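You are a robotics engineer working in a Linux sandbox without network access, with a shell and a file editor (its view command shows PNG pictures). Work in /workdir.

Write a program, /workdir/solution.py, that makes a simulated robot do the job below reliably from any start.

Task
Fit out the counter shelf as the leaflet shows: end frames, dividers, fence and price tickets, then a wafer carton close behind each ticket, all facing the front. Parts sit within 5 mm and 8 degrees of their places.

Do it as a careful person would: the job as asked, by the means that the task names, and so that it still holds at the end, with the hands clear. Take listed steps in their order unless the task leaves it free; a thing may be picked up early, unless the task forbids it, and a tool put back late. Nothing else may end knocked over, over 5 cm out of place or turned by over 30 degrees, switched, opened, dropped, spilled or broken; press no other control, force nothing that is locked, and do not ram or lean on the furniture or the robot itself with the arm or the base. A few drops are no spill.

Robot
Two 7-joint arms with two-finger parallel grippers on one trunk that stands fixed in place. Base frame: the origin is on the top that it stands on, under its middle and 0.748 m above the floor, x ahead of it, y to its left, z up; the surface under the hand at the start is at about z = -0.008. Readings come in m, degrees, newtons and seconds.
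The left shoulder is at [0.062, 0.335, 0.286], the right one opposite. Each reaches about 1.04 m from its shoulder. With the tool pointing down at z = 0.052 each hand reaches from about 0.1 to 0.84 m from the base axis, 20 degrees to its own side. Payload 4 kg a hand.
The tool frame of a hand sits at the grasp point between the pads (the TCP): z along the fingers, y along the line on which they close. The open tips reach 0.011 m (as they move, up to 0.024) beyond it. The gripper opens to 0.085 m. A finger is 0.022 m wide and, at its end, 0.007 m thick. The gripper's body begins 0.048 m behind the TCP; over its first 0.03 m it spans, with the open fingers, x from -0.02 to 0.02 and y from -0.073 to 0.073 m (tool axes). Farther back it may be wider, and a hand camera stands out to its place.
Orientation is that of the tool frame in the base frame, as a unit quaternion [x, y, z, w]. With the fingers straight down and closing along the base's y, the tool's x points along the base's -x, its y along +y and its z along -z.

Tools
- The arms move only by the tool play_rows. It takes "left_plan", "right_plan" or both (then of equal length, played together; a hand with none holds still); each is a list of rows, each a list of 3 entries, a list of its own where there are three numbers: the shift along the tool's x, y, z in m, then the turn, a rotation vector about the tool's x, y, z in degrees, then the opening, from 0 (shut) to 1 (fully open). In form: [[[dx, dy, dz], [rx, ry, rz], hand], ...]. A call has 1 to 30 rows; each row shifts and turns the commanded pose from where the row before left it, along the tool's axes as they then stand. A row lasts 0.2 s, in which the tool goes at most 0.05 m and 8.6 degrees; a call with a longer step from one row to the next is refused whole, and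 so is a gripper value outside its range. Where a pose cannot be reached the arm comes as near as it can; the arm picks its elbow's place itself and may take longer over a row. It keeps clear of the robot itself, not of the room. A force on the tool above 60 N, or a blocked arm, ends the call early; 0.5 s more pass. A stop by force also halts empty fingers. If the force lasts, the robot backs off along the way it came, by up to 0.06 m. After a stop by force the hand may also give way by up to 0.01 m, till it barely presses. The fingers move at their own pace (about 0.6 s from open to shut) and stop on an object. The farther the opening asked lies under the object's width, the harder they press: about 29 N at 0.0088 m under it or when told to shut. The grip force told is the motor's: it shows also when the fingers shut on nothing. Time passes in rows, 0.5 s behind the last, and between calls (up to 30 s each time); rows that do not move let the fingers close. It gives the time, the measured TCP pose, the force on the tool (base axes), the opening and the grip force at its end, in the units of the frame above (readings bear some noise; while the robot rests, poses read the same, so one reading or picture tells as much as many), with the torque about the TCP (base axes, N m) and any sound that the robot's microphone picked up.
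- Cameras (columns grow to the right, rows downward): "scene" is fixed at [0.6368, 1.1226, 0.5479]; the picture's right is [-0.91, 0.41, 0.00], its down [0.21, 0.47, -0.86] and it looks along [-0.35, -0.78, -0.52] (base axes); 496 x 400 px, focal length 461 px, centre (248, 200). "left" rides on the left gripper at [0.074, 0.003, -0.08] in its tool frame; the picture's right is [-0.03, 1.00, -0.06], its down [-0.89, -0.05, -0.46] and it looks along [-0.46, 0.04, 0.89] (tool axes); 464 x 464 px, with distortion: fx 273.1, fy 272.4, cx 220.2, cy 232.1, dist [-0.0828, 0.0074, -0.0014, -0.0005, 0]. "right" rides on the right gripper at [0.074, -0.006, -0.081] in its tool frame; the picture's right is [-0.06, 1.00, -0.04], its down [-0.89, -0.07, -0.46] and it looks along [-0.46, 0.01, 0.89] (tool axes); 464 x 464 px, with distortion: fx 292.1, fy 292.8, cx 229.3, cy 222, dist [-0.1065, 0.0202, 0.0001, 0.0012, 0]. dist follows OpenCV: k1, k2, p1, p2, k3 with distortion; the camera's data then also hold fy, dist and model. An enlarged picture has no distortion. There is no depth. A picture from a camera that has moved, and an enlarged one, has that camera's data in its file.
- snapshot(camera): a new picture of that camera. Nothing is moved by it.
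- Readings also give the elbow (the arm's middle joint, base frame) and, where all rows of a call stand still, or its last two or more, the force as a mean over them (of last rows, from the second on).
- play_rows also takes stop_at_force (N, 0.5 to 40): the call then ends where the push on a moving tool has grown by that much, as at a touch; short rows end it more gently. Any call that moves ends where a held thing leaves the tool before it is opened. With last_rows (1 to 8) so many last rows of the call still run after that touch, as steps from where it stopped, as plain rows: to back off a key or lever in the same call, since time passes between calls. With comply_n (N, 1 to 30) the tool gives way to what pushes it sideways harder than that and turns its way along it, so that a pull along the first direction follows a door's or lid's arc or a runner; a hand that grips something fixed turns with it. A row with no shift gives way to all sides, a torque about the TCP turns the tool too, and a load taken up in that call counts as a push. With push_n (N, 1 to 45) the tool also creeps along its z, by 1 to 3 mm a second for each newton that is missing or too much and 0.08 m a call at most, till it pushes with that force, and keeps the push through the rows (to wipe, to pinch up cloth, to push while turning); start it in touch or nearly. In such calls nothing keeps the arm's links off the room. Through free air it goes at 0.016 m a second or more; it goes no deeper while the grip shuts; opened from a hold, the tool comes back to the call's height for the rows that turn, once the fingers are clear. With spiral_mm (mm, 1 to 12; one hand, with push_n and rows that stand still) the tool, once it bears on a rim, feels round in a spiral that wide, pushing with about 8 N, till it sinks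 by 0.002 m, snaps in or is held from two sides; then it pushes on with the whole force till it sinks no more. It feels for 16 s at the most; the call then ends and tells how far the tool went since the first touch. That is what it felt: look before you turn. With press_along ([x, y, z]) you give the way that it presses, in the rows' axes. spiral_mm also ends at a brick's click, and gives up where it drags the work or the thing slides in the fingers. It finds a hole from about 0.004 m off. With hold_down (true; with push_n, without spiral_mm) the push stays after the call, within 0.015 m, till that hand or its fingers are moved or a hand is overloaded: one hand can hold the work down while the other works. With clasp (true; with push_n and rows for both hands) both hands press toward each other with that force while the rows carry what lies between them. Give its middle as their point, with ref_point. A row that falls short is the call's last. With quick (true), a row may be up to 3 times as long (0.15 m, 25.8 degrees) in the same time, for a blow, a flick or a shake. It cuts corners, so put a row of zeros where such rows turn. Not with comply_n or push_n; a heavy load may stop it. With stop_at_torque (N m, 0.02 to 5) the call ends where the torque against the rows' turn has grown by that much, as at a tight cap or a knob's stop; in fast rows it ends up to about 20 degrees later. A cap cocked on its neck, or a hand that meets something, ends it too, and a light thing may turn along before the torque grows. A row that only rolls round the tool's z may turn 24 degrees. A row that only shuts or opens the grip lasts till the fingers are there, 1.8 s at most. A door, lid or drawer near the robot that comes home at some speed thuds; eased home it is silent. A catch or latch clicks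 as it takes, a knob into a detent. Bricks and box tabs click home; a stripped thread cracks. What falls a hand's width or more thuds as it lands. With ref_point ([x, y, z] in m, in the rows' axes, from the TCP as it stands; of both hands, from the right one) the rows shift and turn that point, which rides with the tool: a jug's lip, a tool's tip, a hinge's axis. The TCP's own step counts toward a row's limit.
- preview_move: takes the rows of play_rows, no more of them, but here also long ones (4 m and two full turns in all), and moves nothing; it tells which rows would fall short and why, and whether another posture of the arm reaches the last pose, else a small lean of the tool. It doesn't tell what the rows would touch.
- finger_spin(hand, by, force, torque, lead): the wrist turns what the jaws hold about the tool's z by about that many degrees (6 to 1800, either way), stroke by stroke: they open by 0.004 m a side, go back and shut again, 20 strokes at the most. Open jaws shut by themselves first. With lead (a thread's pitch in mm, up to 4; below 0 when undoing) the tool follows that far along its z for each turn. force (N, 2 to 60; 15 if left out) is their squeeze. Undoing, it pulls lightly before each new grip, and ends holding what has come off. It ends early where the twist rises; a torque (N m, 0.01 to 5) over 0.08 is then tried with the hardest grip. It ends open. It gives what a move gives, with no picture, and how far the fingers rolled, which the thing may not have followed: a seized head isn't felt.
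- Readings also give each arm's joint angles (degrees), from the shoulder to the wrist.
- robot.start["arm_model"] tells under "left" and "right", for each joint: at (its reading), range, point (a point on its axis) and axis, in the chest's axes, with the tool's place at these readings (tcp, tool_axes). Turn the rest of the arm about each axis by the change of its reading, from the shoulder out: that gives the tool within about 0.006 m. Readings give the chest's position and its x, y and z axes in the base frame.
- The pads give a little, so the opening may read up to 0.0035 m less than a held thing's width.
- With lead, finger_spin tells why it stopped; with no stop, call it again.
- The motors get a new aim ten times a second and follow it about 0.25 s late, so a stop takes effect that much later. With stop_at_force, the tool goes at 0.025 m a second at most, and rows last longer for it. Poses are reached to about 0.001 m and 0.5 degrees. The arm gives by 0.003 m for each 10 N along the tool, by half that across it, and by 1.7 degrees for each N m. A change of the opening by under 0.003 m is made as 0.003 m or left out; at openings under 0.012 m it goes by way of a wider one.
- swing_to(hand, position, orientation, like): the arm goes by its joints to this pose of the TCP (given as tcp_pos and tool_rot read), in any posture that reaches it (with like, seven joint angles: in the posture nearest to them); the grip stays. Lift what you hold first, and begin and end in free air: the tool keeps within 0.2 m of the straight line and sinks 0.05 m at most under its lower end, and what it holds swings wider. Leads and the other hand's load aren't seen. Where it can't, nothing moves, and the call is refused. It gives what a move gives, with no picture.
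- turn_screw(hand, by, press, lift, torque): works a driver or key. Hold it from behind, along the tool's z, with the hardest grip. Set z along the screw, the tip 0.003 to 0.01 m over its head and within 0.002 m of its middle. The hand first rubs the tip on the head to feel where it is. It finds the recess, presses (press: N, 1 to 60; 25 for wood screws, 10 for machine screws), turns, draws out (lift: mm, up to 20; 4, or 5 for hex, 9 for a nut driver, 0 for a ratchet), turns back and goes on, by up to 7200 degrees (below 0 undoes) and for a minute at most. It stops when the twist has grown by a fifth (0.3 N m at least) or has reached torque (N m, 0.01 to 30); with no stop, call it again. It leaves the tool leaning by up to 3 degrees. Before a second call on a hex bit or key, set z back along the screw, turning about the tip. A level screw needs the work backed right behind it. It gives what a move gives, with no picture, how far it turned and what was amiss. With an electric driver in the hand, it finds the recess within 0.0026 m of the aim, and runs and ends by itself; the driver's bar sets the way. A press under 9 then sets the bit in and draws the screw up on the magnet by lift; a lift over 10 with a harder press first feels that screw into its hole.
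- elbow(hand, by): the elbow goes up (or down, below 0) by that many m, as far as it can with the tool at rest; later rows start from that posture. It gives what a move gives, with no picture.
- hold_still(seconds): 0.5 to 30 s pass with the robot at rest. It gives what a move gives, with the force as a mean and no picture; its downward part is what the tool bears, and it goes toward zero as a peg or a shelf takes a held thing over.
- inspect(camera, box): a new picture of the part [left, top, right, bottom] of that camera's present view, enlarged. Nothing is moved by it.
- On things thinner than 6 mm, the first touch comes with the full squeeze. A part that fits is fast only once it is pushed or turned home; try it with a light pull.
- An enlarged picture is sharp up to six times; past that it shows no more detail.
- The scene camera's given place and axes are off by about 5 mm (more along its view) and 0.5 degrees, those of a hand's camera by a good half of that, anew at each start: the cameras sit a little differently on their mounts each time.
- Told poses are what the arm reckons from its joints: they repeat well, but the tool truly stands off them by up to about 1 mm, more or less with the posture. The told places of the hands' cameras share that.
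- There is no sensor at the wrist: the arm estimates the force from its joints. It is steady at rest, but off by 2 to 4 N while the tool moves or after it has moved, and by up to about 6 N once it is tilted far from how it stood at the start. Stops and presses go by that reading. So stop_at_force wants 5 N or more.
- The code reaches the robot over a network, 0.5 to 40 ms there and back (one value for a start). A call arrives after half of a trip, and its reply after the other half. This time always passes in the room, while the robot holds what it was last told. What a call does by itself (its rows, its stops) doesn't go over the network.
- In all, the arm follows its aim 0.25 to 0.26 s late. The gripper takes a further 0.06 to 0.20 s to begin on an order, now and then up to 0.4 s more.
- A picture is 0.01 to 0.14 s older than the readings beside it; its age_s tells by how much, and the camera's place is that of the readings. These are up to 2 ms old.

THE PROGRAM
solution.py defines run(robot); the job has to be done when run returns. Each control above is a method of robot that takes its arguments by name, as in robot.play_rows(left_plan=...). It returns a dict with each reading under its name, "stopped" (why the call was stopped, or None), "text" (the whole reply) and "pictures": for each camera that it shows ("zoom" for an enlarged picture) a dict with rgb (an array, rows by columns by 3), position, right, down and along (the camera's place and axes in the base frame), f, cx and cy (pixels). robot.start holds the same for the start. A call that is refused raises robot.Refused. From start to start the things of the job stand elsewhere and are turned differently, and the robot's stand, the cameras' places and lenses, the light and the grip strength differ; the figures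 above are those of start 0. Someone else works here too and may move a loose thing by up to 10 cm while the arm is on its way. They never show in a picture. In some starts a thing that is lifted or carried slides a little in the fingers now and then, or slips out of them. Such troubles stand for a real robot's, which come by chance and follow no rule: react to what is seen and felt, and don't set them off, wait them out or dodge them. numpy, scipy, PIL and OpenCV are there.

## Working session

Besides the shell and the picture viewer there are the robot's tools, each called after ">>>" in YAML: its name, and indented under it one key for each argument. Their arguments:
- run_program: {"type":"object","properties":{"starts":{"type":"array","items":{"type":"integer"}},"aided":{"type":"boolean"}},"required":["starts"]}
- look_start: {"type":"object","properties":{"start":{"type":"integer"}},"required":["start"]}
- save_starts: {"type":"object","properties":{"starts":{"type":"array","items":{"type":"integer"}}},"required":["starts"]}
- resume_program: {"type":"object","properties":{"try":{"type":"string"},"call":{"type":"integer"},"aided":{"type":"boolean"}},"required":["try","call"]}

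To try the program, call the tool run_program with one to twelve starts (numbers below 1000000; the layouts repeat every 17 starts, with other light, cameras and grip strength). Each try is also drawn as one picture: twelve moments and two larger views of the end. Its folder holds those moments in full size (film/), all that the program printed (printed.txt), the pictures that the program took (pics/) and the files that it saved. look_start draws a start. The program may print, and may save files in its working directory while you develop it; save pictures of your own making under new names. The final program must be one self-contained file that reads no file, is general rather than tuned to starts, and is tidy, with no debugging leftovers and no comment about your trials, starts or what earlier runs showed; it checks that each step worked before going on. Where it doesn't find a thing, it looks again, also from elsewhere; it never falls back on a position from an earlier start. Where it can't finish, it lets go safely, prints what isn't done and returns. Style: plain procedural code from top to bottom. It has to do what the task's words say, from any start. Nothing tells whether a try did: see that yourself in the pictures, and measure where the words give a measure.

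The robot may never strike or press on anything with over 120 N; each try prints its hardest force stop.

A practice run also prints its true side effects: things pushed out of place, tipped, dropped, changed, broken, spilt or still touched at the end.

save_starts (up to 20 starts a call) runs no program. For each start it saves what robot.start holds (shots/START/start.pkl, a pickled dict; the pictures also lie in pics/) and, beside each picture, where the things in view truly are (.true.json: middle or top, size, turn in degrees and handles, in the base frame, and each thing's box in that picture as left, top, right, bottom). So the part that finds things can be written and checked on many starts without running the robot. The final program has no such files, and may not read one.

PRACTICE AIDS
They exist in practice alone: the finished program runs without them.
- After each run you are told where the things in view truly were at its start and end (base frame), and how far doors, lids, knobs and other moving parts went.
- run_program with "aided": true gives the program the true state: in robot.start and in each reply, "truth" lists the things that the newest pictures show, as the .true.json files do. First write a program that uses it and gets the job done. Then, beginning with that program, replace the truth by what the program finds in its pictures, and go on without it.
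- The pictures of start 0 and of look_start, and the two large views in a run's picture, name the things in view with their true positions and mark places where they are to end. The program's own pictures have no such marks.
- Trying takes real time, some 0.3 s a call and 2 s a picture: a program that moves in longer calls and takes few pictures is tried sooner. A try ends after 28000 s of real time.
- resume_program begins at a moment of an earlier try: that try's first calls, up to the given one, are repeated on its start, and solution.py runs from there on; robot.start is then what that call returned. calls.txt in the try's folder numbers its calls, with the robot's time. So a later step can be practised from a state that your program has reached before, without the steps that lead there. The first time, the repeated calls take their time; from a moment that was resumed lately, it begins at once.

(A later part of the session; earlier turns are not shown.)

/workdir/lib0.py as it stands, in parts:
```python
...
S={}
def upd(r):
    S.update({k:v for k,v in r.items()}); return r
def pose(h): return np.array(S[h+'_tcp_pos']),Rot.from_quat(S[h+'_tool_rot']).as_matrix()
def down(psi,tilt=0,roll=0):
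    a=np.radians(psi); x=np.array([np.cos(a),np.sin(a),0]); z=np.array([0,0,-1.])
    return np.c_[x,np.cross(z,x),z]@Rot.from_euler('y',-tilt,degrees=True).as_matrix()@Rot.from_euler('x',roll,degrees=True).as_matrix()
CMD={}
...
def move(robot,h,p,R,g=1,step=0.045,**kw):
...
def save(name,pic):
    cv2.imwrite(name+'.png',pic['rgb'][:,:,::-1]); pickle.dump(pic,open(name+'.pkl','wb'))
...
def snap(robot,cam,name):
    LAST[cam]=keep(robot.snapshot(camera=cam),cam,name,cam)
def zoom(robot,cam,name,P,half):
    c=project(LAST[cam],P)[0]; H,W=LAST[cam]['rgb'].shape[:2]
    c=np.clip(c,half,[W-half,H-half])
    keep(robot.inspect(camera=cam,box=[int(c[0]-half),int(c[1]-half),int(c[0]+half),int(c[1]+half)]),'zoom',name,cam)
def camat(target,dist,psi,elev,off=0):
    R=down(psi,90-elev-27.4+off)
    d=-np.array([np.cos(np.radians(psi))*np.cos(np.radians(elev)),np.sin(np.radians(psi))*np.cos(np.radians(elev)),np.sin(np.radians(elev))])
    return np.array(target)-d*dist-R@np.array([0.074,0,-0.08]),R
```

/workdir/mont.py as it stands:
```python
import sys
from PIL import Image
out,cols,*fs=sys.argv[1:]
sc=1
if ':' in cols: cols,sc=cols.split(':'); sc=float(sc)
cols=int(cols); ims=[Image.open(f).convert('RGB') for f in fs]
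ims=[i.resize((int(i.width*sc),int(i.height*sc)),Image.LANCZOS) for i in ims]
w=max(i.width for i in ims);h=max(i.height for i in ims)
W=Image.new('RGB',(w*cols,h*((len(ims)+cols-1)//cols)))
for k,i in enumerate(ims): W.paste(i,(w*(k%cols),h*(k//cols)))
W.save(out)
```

View /workdir/tmp/a.png

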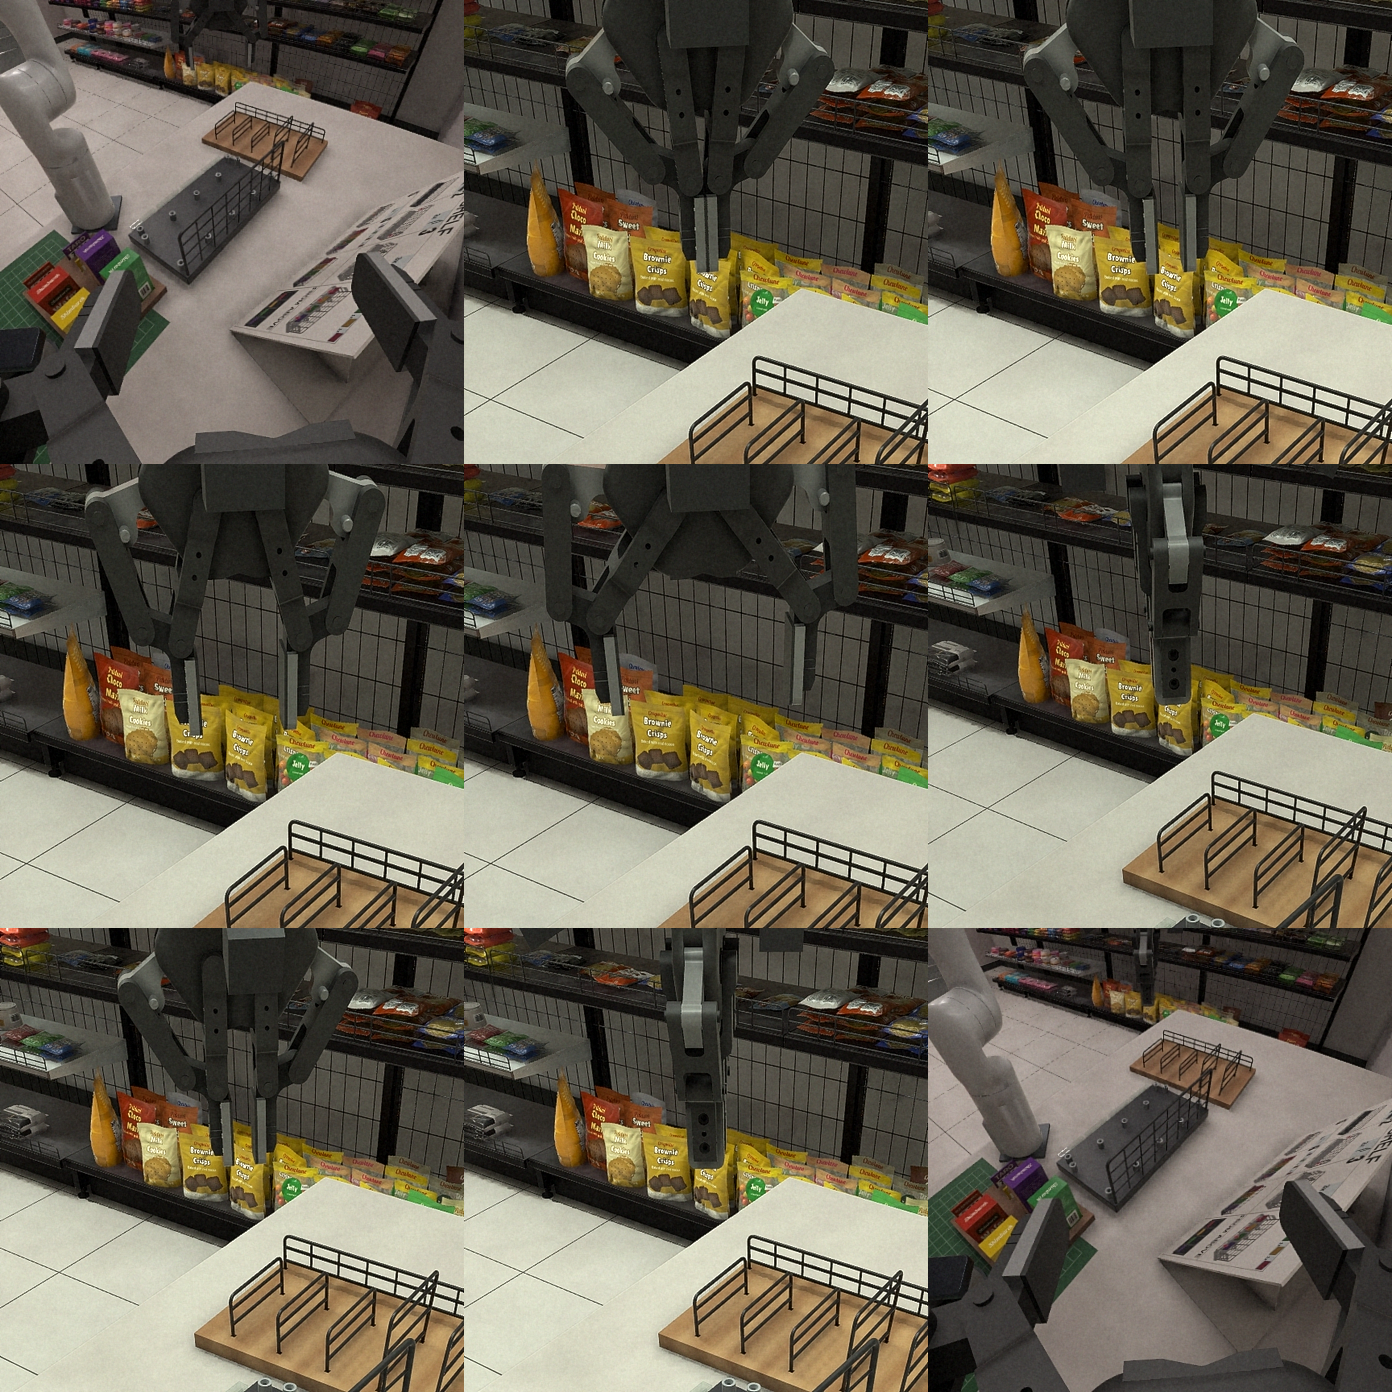

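View /workdir/tmp/b.png

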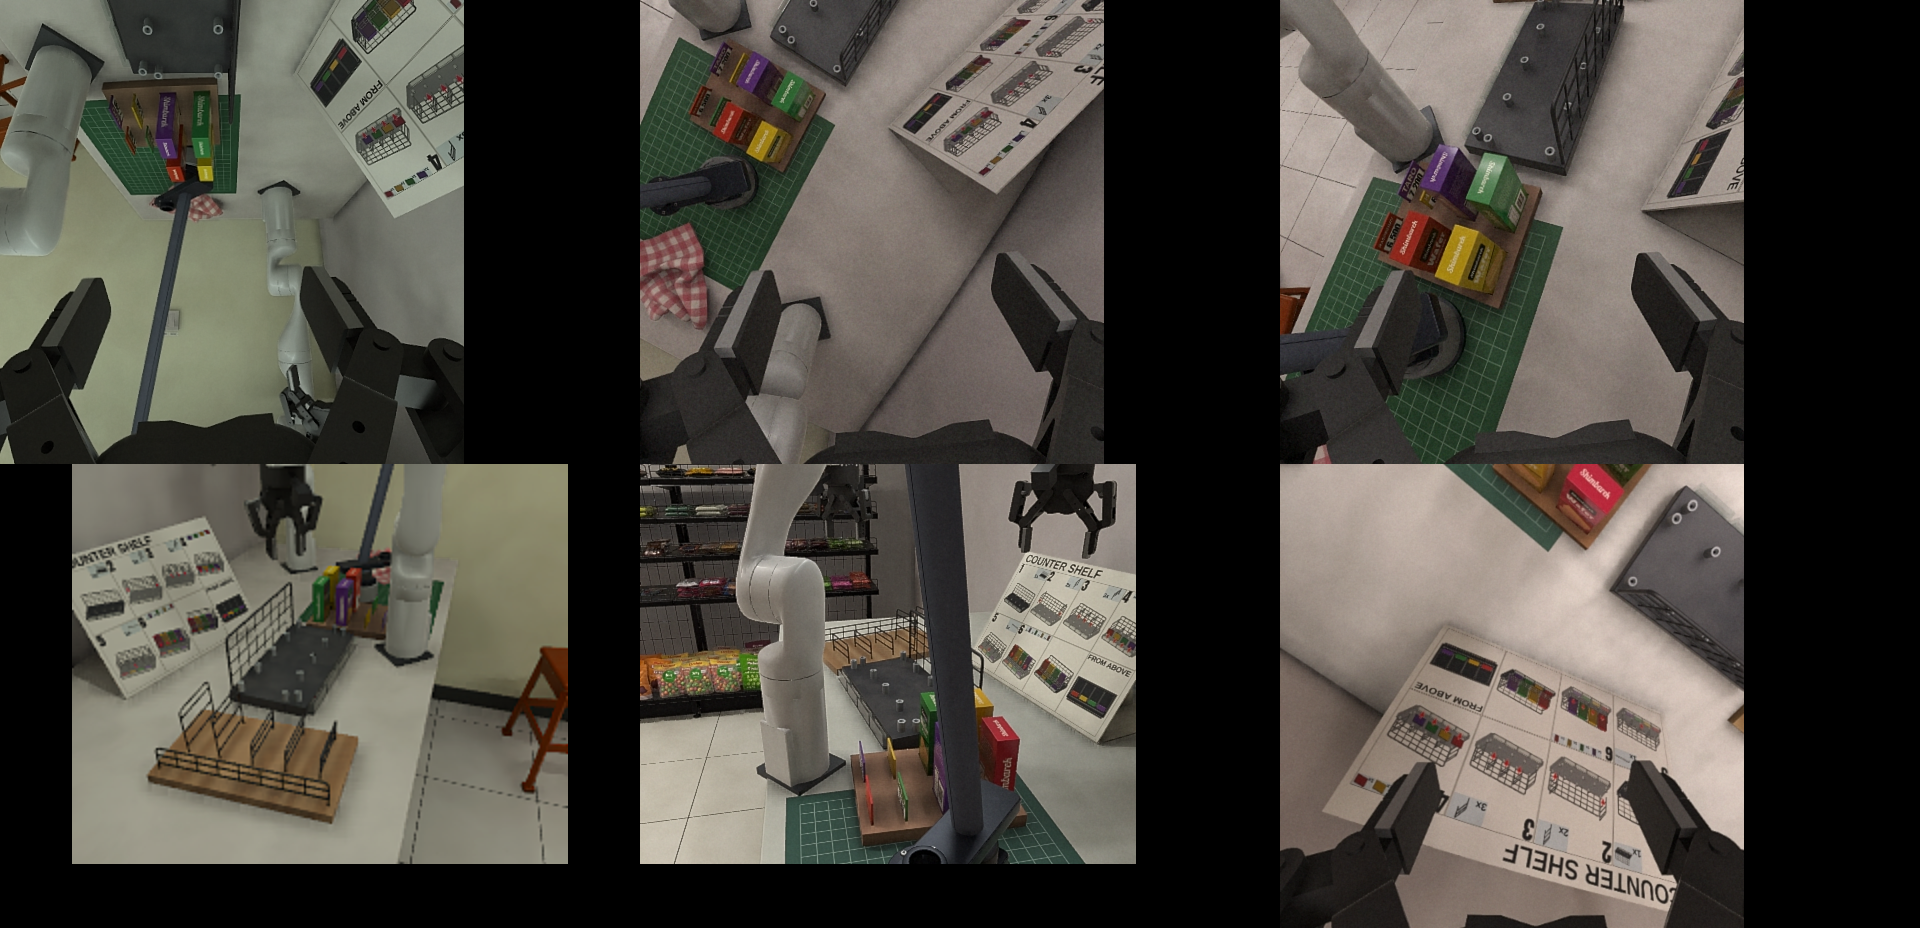

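```bash
cd /workdir; cat > geo0.py <<'E'
from lib0 import *
def load(f): return pickle.load(open(f,'rb'))
def ray(pic,uv):
    uv=np.atleast_2d(uv).astype(float)
    K=np.array([[pic['f'],0,pic['cx']],[0,pic.get('fy',pic['f']),pic['cy']],[0,0,1]])
    n=cv2.undistortPoints(uv[:,None],K,np.array(pic.get('dist',np.zeros(5))))[:,0]
    d=n[:,:1]*pic['right']+n[:,1:]*pic['down']+pic['along']
    return d/np.linalg.norm(d,axis=1)[:,None]
def onz(pic,uv,z):
    d=ray(pic,uv); return pic['position']+d*((z-pic['position'][2])/d[:,2])[:,None]
def onplane(pic,uv,p,n):
    d=ray(pic,uv); return pic['position']+d*(((np.array(p)-pic['position'])@n)/(d@n))[:,None]
def tri(obs):
    A=0;b=0
    for pic,uv in obs:
        d=ray(pic,uv)[0]; M=np.eye(3)-np.outer(d,d); A=A+M; b=b+M@pic['position']
    return np.linalg.solve(A,b)
np.set_printoptions(precision=4,suppress=True,linewidth=160)
E
cat > tmp/m1.py <<'E'
import sys; sys.path.insert(0,'/workdir')
from geo0 import *
R='runs/004_start0/'
t0,t1,t3=[load(R+n+'.pkl') for n in('t0','t1','t3')]
w=onz(t1,[[1090-640,145],[865-640,425]],-0.008); print('wall',w); d=w[0]-w[1]; a=np.arctan2(d[1],d[0]); n=np.array([np.sin(a),-np.cos(a),0]); print(np.degrees(a),w@n, np.array([0.06,-0.33,0])@n)
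sc=[load(f'shots/{i}/start.pkl')['pictures'] for i in range(17)]
w=onz(sc[11]['right'],[[0,652-464],[1375-1280,714-464]],-0.006); d=w[1]-w[0]; a=np.arctan2(d[1],d[0]); n=np.array([np.sin(a),-np.cos(a),0]); print(np.degrees(a),w@n)
print('pole',onplane(t0,[[184,200],[140,428]],[0,0,0],np.array([0,1,0])))
print(onplane(sc[9]['scene'],[[333,105],[357,20],[312,108],[352,108],[330,150],[320,135],[343,135]],[0,0,0],np.array([0,1,0])))
print(onplane(sc[3]['scene'],[[326,367],[292,0],[378,332],[270,385]],[0,0,0],np.array([0,1,0])))
for nm,off,pts in [('g_x000',(464,0),[[705,273],[683,256],[680,195],[660,185],[566,75],[575,50],[615,25],[832,60],[750,180],[725,258]]),('g_x050',(0,464),[[192,731],[175,715],[172,655],[133,640],[85,505],[388,495],[340,625],[310,712]])]:
    g=load(R+nm+'.pkl'); P=onplane(g,np.array(pts)-off,[0.36,0.355,0.3],np.array([0,1,0]))-g['read']['left_tcp_pos']; print(nm,g['read']['left_grip_width']);print(P[:,[0,2]].T)
g=load(R+'g_y2.pkl'); a=np.radians(170);x=np.array([np.cos(a),np.sin(a),0]); P=onplane(g,np.array([[760,950],[802,950],[523,952],[560,930],[670,950],[735,960],[675,1085],[728,1090],[688,1160],[720,1160]])-(464,928),[0.36,0.36,0.3],np.array([-x[1],x[0],0]))-g['read']['left_tcp_pos']; print(P@x,P[:,2])
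E
python3 tmp/m1.py; python3 mont.py tmp/a.png 6:0.6 $(for i in $(seq 0 16); do echo shots/$i/pics/000_right.png; done)
```

```text
wall [[ 0.76   -0.0785 -0.008 ]
 [ 0.1363 -0.6548 -0.008 ]]
42.737818270388274 [0.5734 0.5734] 0.2830927247643383
50.74776028773375 [0.5649 0.5649]
pole [[-0.0081  0.      0.1211]
 [-0.1363  0.      0.647 ]]
[[-0.0032  0.      0.1348]
 [-0.0561  0.      0.3606]
 [ 0.0623  0.      0.1313]
 [-0.0658  0.      0.1211]
 [-0.0046  0.     -0.0001]
 [ 0.0317  0.      0.0496]
 [-0.0439  0.      0.0422]]
[[ 0.0035  0.      0.099 ]
 [-0.0813  0.      0.4381]
 [ 0.1413  0.      0.0569]
 [-0.0948  0.      0.1506]]Traceback (most recent call last):
  File "/workdir/tmp/m1.py", line 12, in <module>
    g=load(R+nm+'.pkl'); P=onplane(g,np.array(pts)-off,[0.36,0.355,0.3],np.array([0,1,0]))-g['read']['left_tcp_pos']; print(nm,g['read']['left_grip_width']);print(P[:,[0,2]].T)
                                                                                           ~~~~~~~~~^^^^^^^^^^^^^^^^
KeyError: 'left_tcp_pos'
```

View /workdir/tmp/a.png

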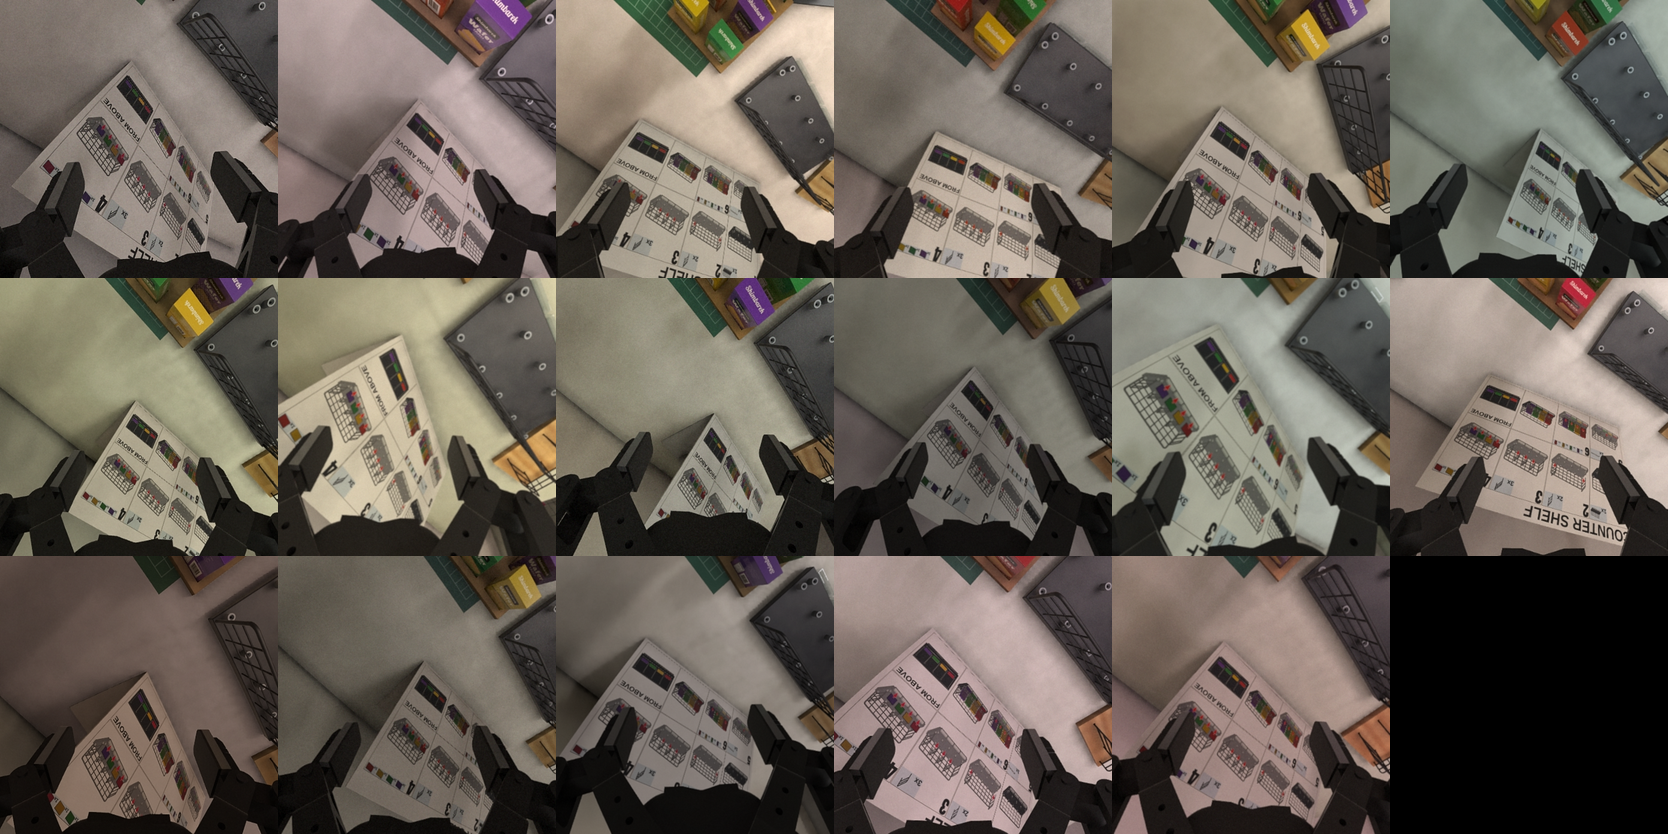

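```bash
cd /workdir; sed -i "s/g\['read'\]\['left_tcp_pos'\]/np.array([0.36,0.36,0.2995])/g; s/,g\['read'\]\['left_grip_width'\]//" tmp/m1.py; python3 tmp/m1.py | tail -8; python3 -c "
from geo0 import *
print(load('runs/004_start0/t0.pkl')['read'])
"; cd runs/003_start0; python3 ../../mont.py ../../tmp/a.png 3 scz0.png scz1.png; cd ../..; python3 -c "
from PIL import Image
W=Image.new('RGB',(1500,1000))
W.paste(Image.open('tmp/a.png').crop((0,0,1000,500)),(0,0))
for k,(i,b) in enumerate([(1,(110,0,260,150)),(12,(200,20,350,170)),(10,(180,0,330,150))]):
  W.paste(Image.open(f'shots/{i}/pics/000_scene.png').crop(b).resize((500,500),Image.LANCZOS),(500*k,500))
W.paste(Image.open(f'shots/14/pics/000_scene.png').crop((170,40,320,190)).resize((500,500),Image.LANCZOS),(1000,0))
W.save('tmp/a.png')"
```

```text
 [-0.0948  0.      0.1506]]
g_x000
[[-0.0008 -0.0121 -0.012  -0.0217 -0.0608 -0.0555 -0.0367  0.0615  0.0234  0.0101]
 [-0.0227 -0.0134  0.0157  0.0208  0.0677  0.0768  0.085   0.0685  0.0207 -0.0157]]
g_x050
[[-0.0267 -0.0349 -0.0338 -0.0522 -0.0664  0.07    0.0504  0.0362]
 [-0.0181 -0.0095  0.0187  0.0263  0.0804  0.079   0.0278 -0.0122]]
[-0.0313 -0.0532  0.0942  0.0727  0.0159 -0.0182  0.0176 -0.0135  0.0124 -0.0078] [ 0.0833  0.0832  0.0825  0.0917  0.0833  0.0791  0.0197  0.0173 -0.0226 -0.0224]
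{'stopped': None, 'taken': ''}
```

View /workdir/tmp/a.png

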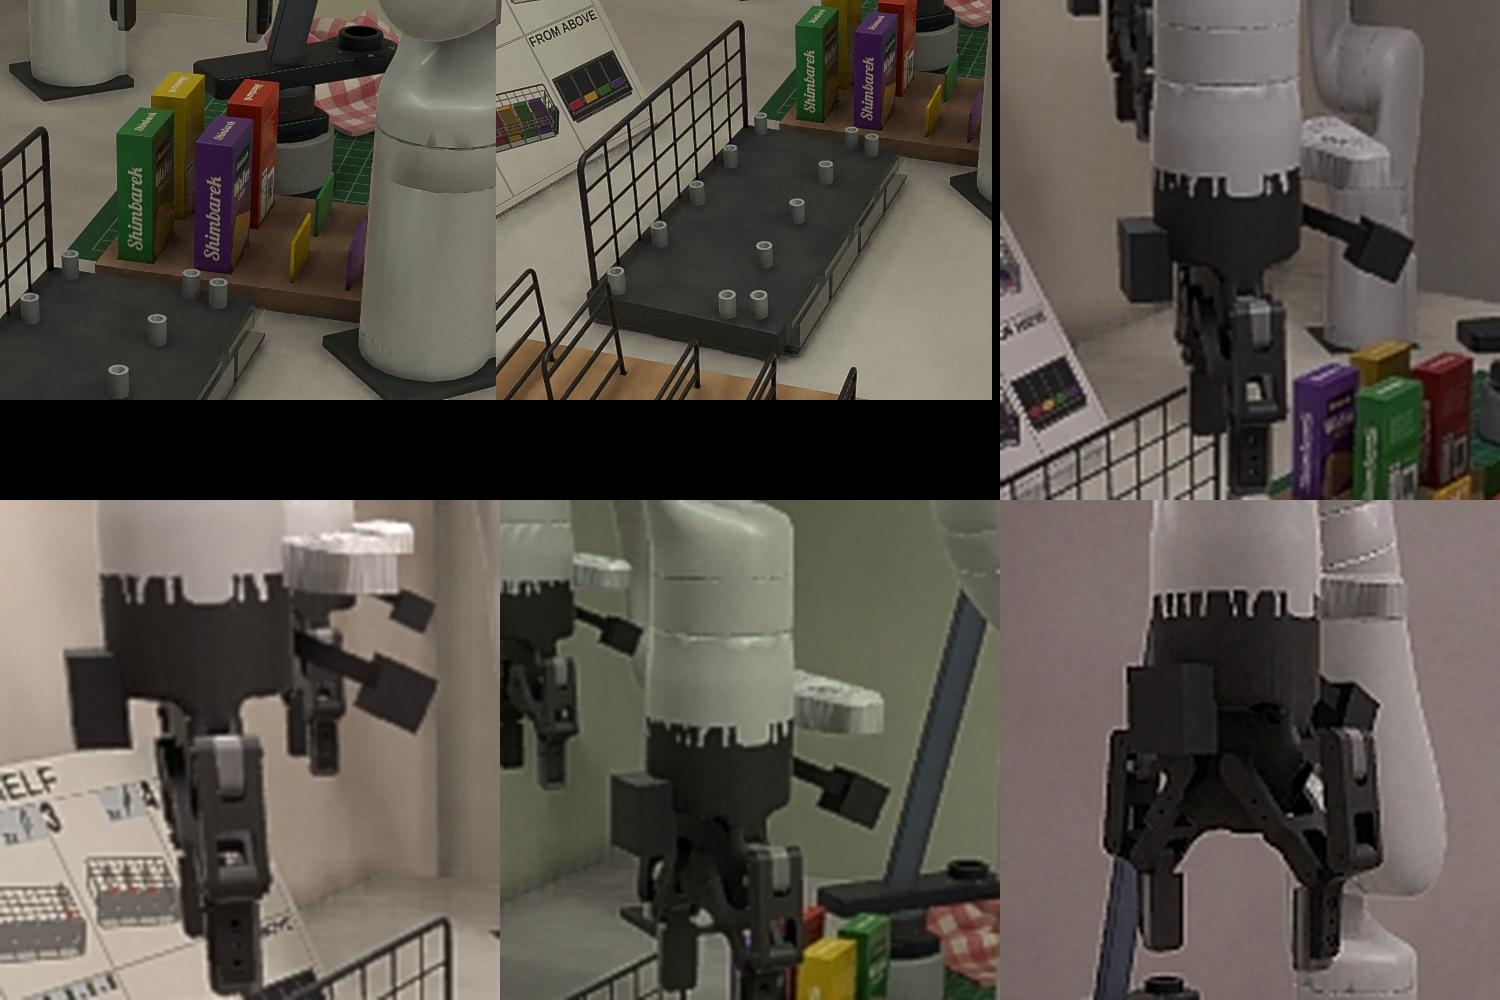

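```bash
cd /workdir; cat lib0.py > solution.py; cat >> solution.py <<'E'
def run(robot):
    upd(robot.start)
    a=np.radians(-134); ex=np.array([np.cos(a),np.sin(a),0]); ey=np.array([-ex[1],ex[0],0]); C=np.array([0.319,0.304,-0.008]); ez=np.array([0,0,1.])
    sh=lambda x,y,z:C+x*ex+y*ey+z*ez
    move(robot,'right',[0.25,-0.1,0.35],down(120))
    h='left'
    def view(name,target,dist,psi,elev,zs,off=12,h='left'):
        p,R=camat(target,dist,psi,elev,off); move(robot,h,p,R); r=upd(robot.hold_still(seconds=1.5))
        pickle.dump(dict(S),open(name+'_read.pk','wb'))
        snap(robot,h,name)
        for i,(P,half) in enumerate(zs): zoom(robot,h,f'{name}_z{i}',P,half)
    B=np.array([0.496,0.548,0.03])
    view('b0',B,0.36,140,60,[(B,130),([0.391,0.605,0.03],60),([0.55,0.47,0.05],60)])
    view('b1',B,0.36,50,60,[(B,140),([0.46,0.67,0.03],60),([0.62,0.535,0.03],60)])
    view('b2',B,0.36,-40,60,[(B,130),([0.57,0.453,0.05],75)])
    Z=[(sh(x,0,0.03),70) for x in(-0.1,0.1)]
    view('s0',sh(0,0,0.03),0.36,-44,75,Z)
    view('s1',sh(0,0,0.03),0.36,46,75,Z)
    view('s2',sh(0,0,0.03),0.36,136,75,Z)
    view('s3',sh(-0.05,0,0.03),0.36,120,55,Z)
    view('p0',sh(-0.13,-0.06,0.03),0.22,136,55,[(sh(-0.145,-0.08,0.015),39),(sh(-0.147,-0.045,0.035),39),(sh(-0.08,-0.08,0.015),39)])
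    view('p1',sh(-0.13,-0.08,0.03),0.22,46,88,[(sh(-0.145,-0.08,0.015),39),(sh(-0.147,-0.045,0.035),39),(sh(-0.08,-0.08,0.015),39)])
    view('p2',sh(-0.14,-0.08,0.02),0.22,46,45,[(sh(-0.145,-0.08,0.015),39),(sh(-0.147,-0.045,0.035),39)])
    # settle test
    p=np.array([0.4,0.4,0.22]);R=down(100)
    move(robot,h,p,R)
    for k in range(4):
        upd(robot.hold_still(seconds=0.5)); q,Q=pose(h); print('hold',((q-p)*1000).round(1),np.degrees(Rot.from_matrix(R.T@Q).as_rotvec()).round(2),S['left_tool_rot'])
    for k in range(5):
        q,Q=pose(h); pc,Rc=CMD[h]; move(robot,h,pc+p-q,R@Q.T@Rc);q,Q=pose(h); print('   corr',((q-p)*1000).round(1),np.degrees(Rot.from_matrix(R.T@Q).as_rotvec()).round(2))
    a=np.radians(-147); lx=np.array([np.cos(a),np.sin(a),0]); ly=np.array([-lx[1],lx[0],0]); Lf=np.array([0.561,0.068,0.05])-0.064*ly
    move(robot,h,[0.39,0.25,0.26],down(123,10))
    view('l0',Lf+0.1*lx,0.3,123,45,[(Lf+0.15*lx,45),(Lf+0.05*lx,48),(Lf-0.05*lx,48),(Lf-0.15*lx,48)],off=0)
    move(robot,h,[0.45,0.45,0.3],down(123,0))
    move(robot,'right',[0.2,0.1,0.3],down(48))
    T=np.array([0.085,0.194,0.012]); u=np.array([0.669,0.743,0])
    view('r0',T,0.3,48,72,[(T+0.02*u,39),(np.array([0.131,0.151,0.012])+0.02*u,39),(np.array([0.091,0.129,0.05]),130)],h='right')
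E
```

```text
(no output)
```

>>> run_program:
  starts: [0]

```text
start 0: the program ran to its end; ended at 73 s after 81 calls; force stops 0; side effects: none; picture: runs/005_start0/film.png
truly, at the start (base frame, m): counter shelf middle [0.319, 0.304, 0.066], turned -134.0 degrees; wire fence middle [0.542, 0.602, 0.024], turned -40.0 degrees; tall end frame middle [0.57, 0.453, 0.045], turned -130.0 degrees; tall end frame middle [0.526, 0.49, 0.045], turned -130.0 degrees; low wire divider middle [0.48, 0.53, 0.026], turned -130.0 degrees; low wire divider middle [0.435, 0.568, 0.026], turned -130.0 degrees; low wire divider middle [0.391, 0.605, 0.026], turned -130.0 degrees; raspberry wafer carton middle [0.073, 0.087, 0.056], turned 48.0 degrees; yellow price ticket middle [0.085, 0.194, 0.02], turned 48.0 degrees; honey wafer carton middle [0.119, 0.045, 0.056], turned 48.0 degrees; green price ticket middle [0.027, 0.129, 0.02], turned 48.0 degrees; pandan wafer carton middle [0.178, 0.109, 0.056], turned -132.0 degrees; purple price ticket middle [0.053, 0.223, 0.02], turned 48.0 degrees; taro wafer carton middle [0.131, 0.151, 0.056], turned -133.0 degrees; counter shelf leaflet middle [0.561, 0.068, 0.125], turned -147.0 degrees; drilled block middle [0.496, 0.548, 0.001], turned -130.0 degrees
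truly, at the end (base frame, m): counter shelf middle [0.319, 0.304, 0.066], turned -134.0 degrees; wire fence middle [0.542, 0.602, 0.024], turned -40.0 degrees; tall end frame middle [0.57, 0.453, 0.045], turned -130.0 degrees; tall end frame middle [0.526, 0.49, 0.045], turned -130.0 degrees; low wire divider middle [0.48, 0.53, 0.026], turned -130.0 degrees; low wire divider middle [0.435, 0.568, 0.026], turned -130.0 degrees; low wire divider middle [0.391, 0.605, 0.026], turned -130.0 degrees; red price ticket middle [-0.005, 0.159, 0.02], turned 48.0 degrees; raspberry wafer carton middle [0.073, 0.087, 0.056], turned 48.0 degrees; yellow price ticket middle [0.085, 0.194, 0.02], turned 48.0 degrees; honey wafer carton middle [0.119, 0.045, 0.056], turned 48.0 degrees; green price ticket middle [0.027, 0.129, 0.02], turned 48.0 degrees; pandan wafer carton middle [0.178, 0.109, 0.056], turned -132.0 degrees; purple price ticket middle [0.053, 0.223, 0.02], turned 48.0 degrees; taro wafer carton middle [0.131, 0.151, 0.056], turned -133.0 degrees; delivery insert middle [0.091, 0.129, 0.002], turned -132.0 degrees
6  0.11  0.16] None [-43.9, -1.2, 2.4, 119.3, -20.1, 68.8, -65.1] [1.0, -0.2, -0.1] []
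left [0.3448 0.4598 0.1517] err [ 0.4 -0.3  0. ] [-0.   -0.14  0.12] None [-42.4, 14.0, 2.0, 129.0, -31.9, 41.0, -66.3] [0.7, 0.2, -0.7] []
left [0.32   0.4202 0.1469] err [0.5 0.5 0.3] [-0.18  0.25 -0.02] None [-17.6, 4.6, -7.1, 140.3, 19.8, 25.1, -52.6] [0.0, -2.0, -0.5] []
left [0.3946 0.4975 0.1346] err [ 0.2  0.9 -0.3] [-0.3   0.23  0.32] None [-39.3, 41.9, -11.4, 87.8, -1.0, 79.1, -16.4] [0.4, -0.7, 1.2] []
left [0.4  0.4  0.22] err [-0.1  0.6 -0.6] [-0.24 -0.1   0.02] None [-9.4, 11.1, 3.1, 111.6, -0.8, 57.1, -87.1] [-0.6, 0.5, -0.8] []
hold [-0.1  0.9 -0.6] [-0.24 -0.1   0.1 ] [0.643, 0.765, 0.001, 0.002]
hold [-0.1  0.9 -0.5] [-0.24 -0.1   0.1 ] [0.643, 0.765, 0.001, 0.002]
hold [-0.1  0.9 -0.5] [-0.24 -0.1   0.1 ] [0.643, 0.765, 0.001, 0.002]
hold [-0.1  0.9 -0.5] [-0.24 -0.1   0.1 ] [0.643, 0.765, 0.001, 0.002]
left [0.4001 0.3991 0.2205] err [-0.6  0.9  0.2] [-0.01  0.16  0.12] None [-9.1, 11.2, 3.0, 111.2, -0.5, 57.8, -87.5] [0.8, -0.3, 0.1] []
   corr [-0.5  0.   0.7] [0.22 0.26 0.02]
left [0.4006 0.3991 0.2198] err [ 0.   0.3 -0.3] [-0.25  0.06  0.3 ] None [-9.3, 11.1, 3.0, 111.5, -0.8, 57.2, -87.1] [1.2, -0.1, 0.2] []
   corr [ 0.6 -0.6 -0.5] [-0.24 -0.1   0.18]
left [0.4    0.3997 0.2203] err [-0.1  1.3  0.5] [-0.48 -0.04 -0.09] None [-9.5, 11.0, 3.2, 111.5, -0.9, 57.4, -87.4] [0.2, -0.1, 0.6] []
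   corr [-0.1  1.   0.8] [-0.24 -0.1  -0.39]
left [0.4001 0.3987 0.2195] err [-0.   0.7 -0.4] [-0.34  0.13 -0.07] None [-9.1, 11.4, 3.0, 111.3, -0.5, 57.5, -87.6] [-0.3, 0.4, 0.7] []
   corr [ 0.1 -0.6 -0.9] [0.15 0.18 0.02]
left [0.4    0.3993 0.2204] err [0.4 0.8 0.2] [-0.19  0.31 -0.05] None [-9.2, 11.3, 3.1, 111.1, -0.5, 57.8, -87.5] [-1.3, -0.8, -0.7] []
   corr [0.4 0.1 0.6] [0.15 0.18 0.02]
left [0.39 0.25 0.26] err [-0.2  0.2  0.3] [-0.28 -0.16  0.12] None [3.7, 2.8, -2.8, 113.9, -9.0, 56.9, -124.9] [0.8, 0.6, -1.6] []
left [0.3783 0.1657 0.2083] err [-0.8  0.4 -0.3] [-0.03  0.2  -0.08] None [9.9, 5.7, -8.4, 124.3, -16.5, 37.6, -129.3] [-1.8, 0.8, -0.4] []
left [0.45 0.45 0.3 ] err [ 0.1 -0.5  0.3] [-0.37 -0.19  0.23] None [-10.3, 14.1, 9.0, 91.6, -2.4, 74.2, -103.1] [-0.6, -1.1, -0.7] []
right [0.2 0.1 0.3] err [ 0.1  0.3 -0.7] [-0.06 -0.15 -0.01] None [74.0, 20.4, 3.2, 82.7, -1.1, 77.1, -22.7] [-1.4, -0.7, -0.7] []
right [0.0951 0.2053 0.2208] err [ 1.7 -1.2  0.8] [-0.01  0.09  0.1 ] None [85.3, 35.9, 0.4, 71.9, -1.7, 74.2, -36.5] [-1.0, 0.9, -2.0] []
```

```bash
cd /workdir/runs/005_start0; python3 ../../mont.py ../../tmp/a.png 4 p0_z?.png p1_z?.png p2_z?.png r0_z?.png b0_z0.png;  python3 ../../mont.py ../../tmp/b.png 4 b0_z1.png b2_z1.png b1_z0.png b1_z1.png l0_z?.png
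```

```text
(no output)
```

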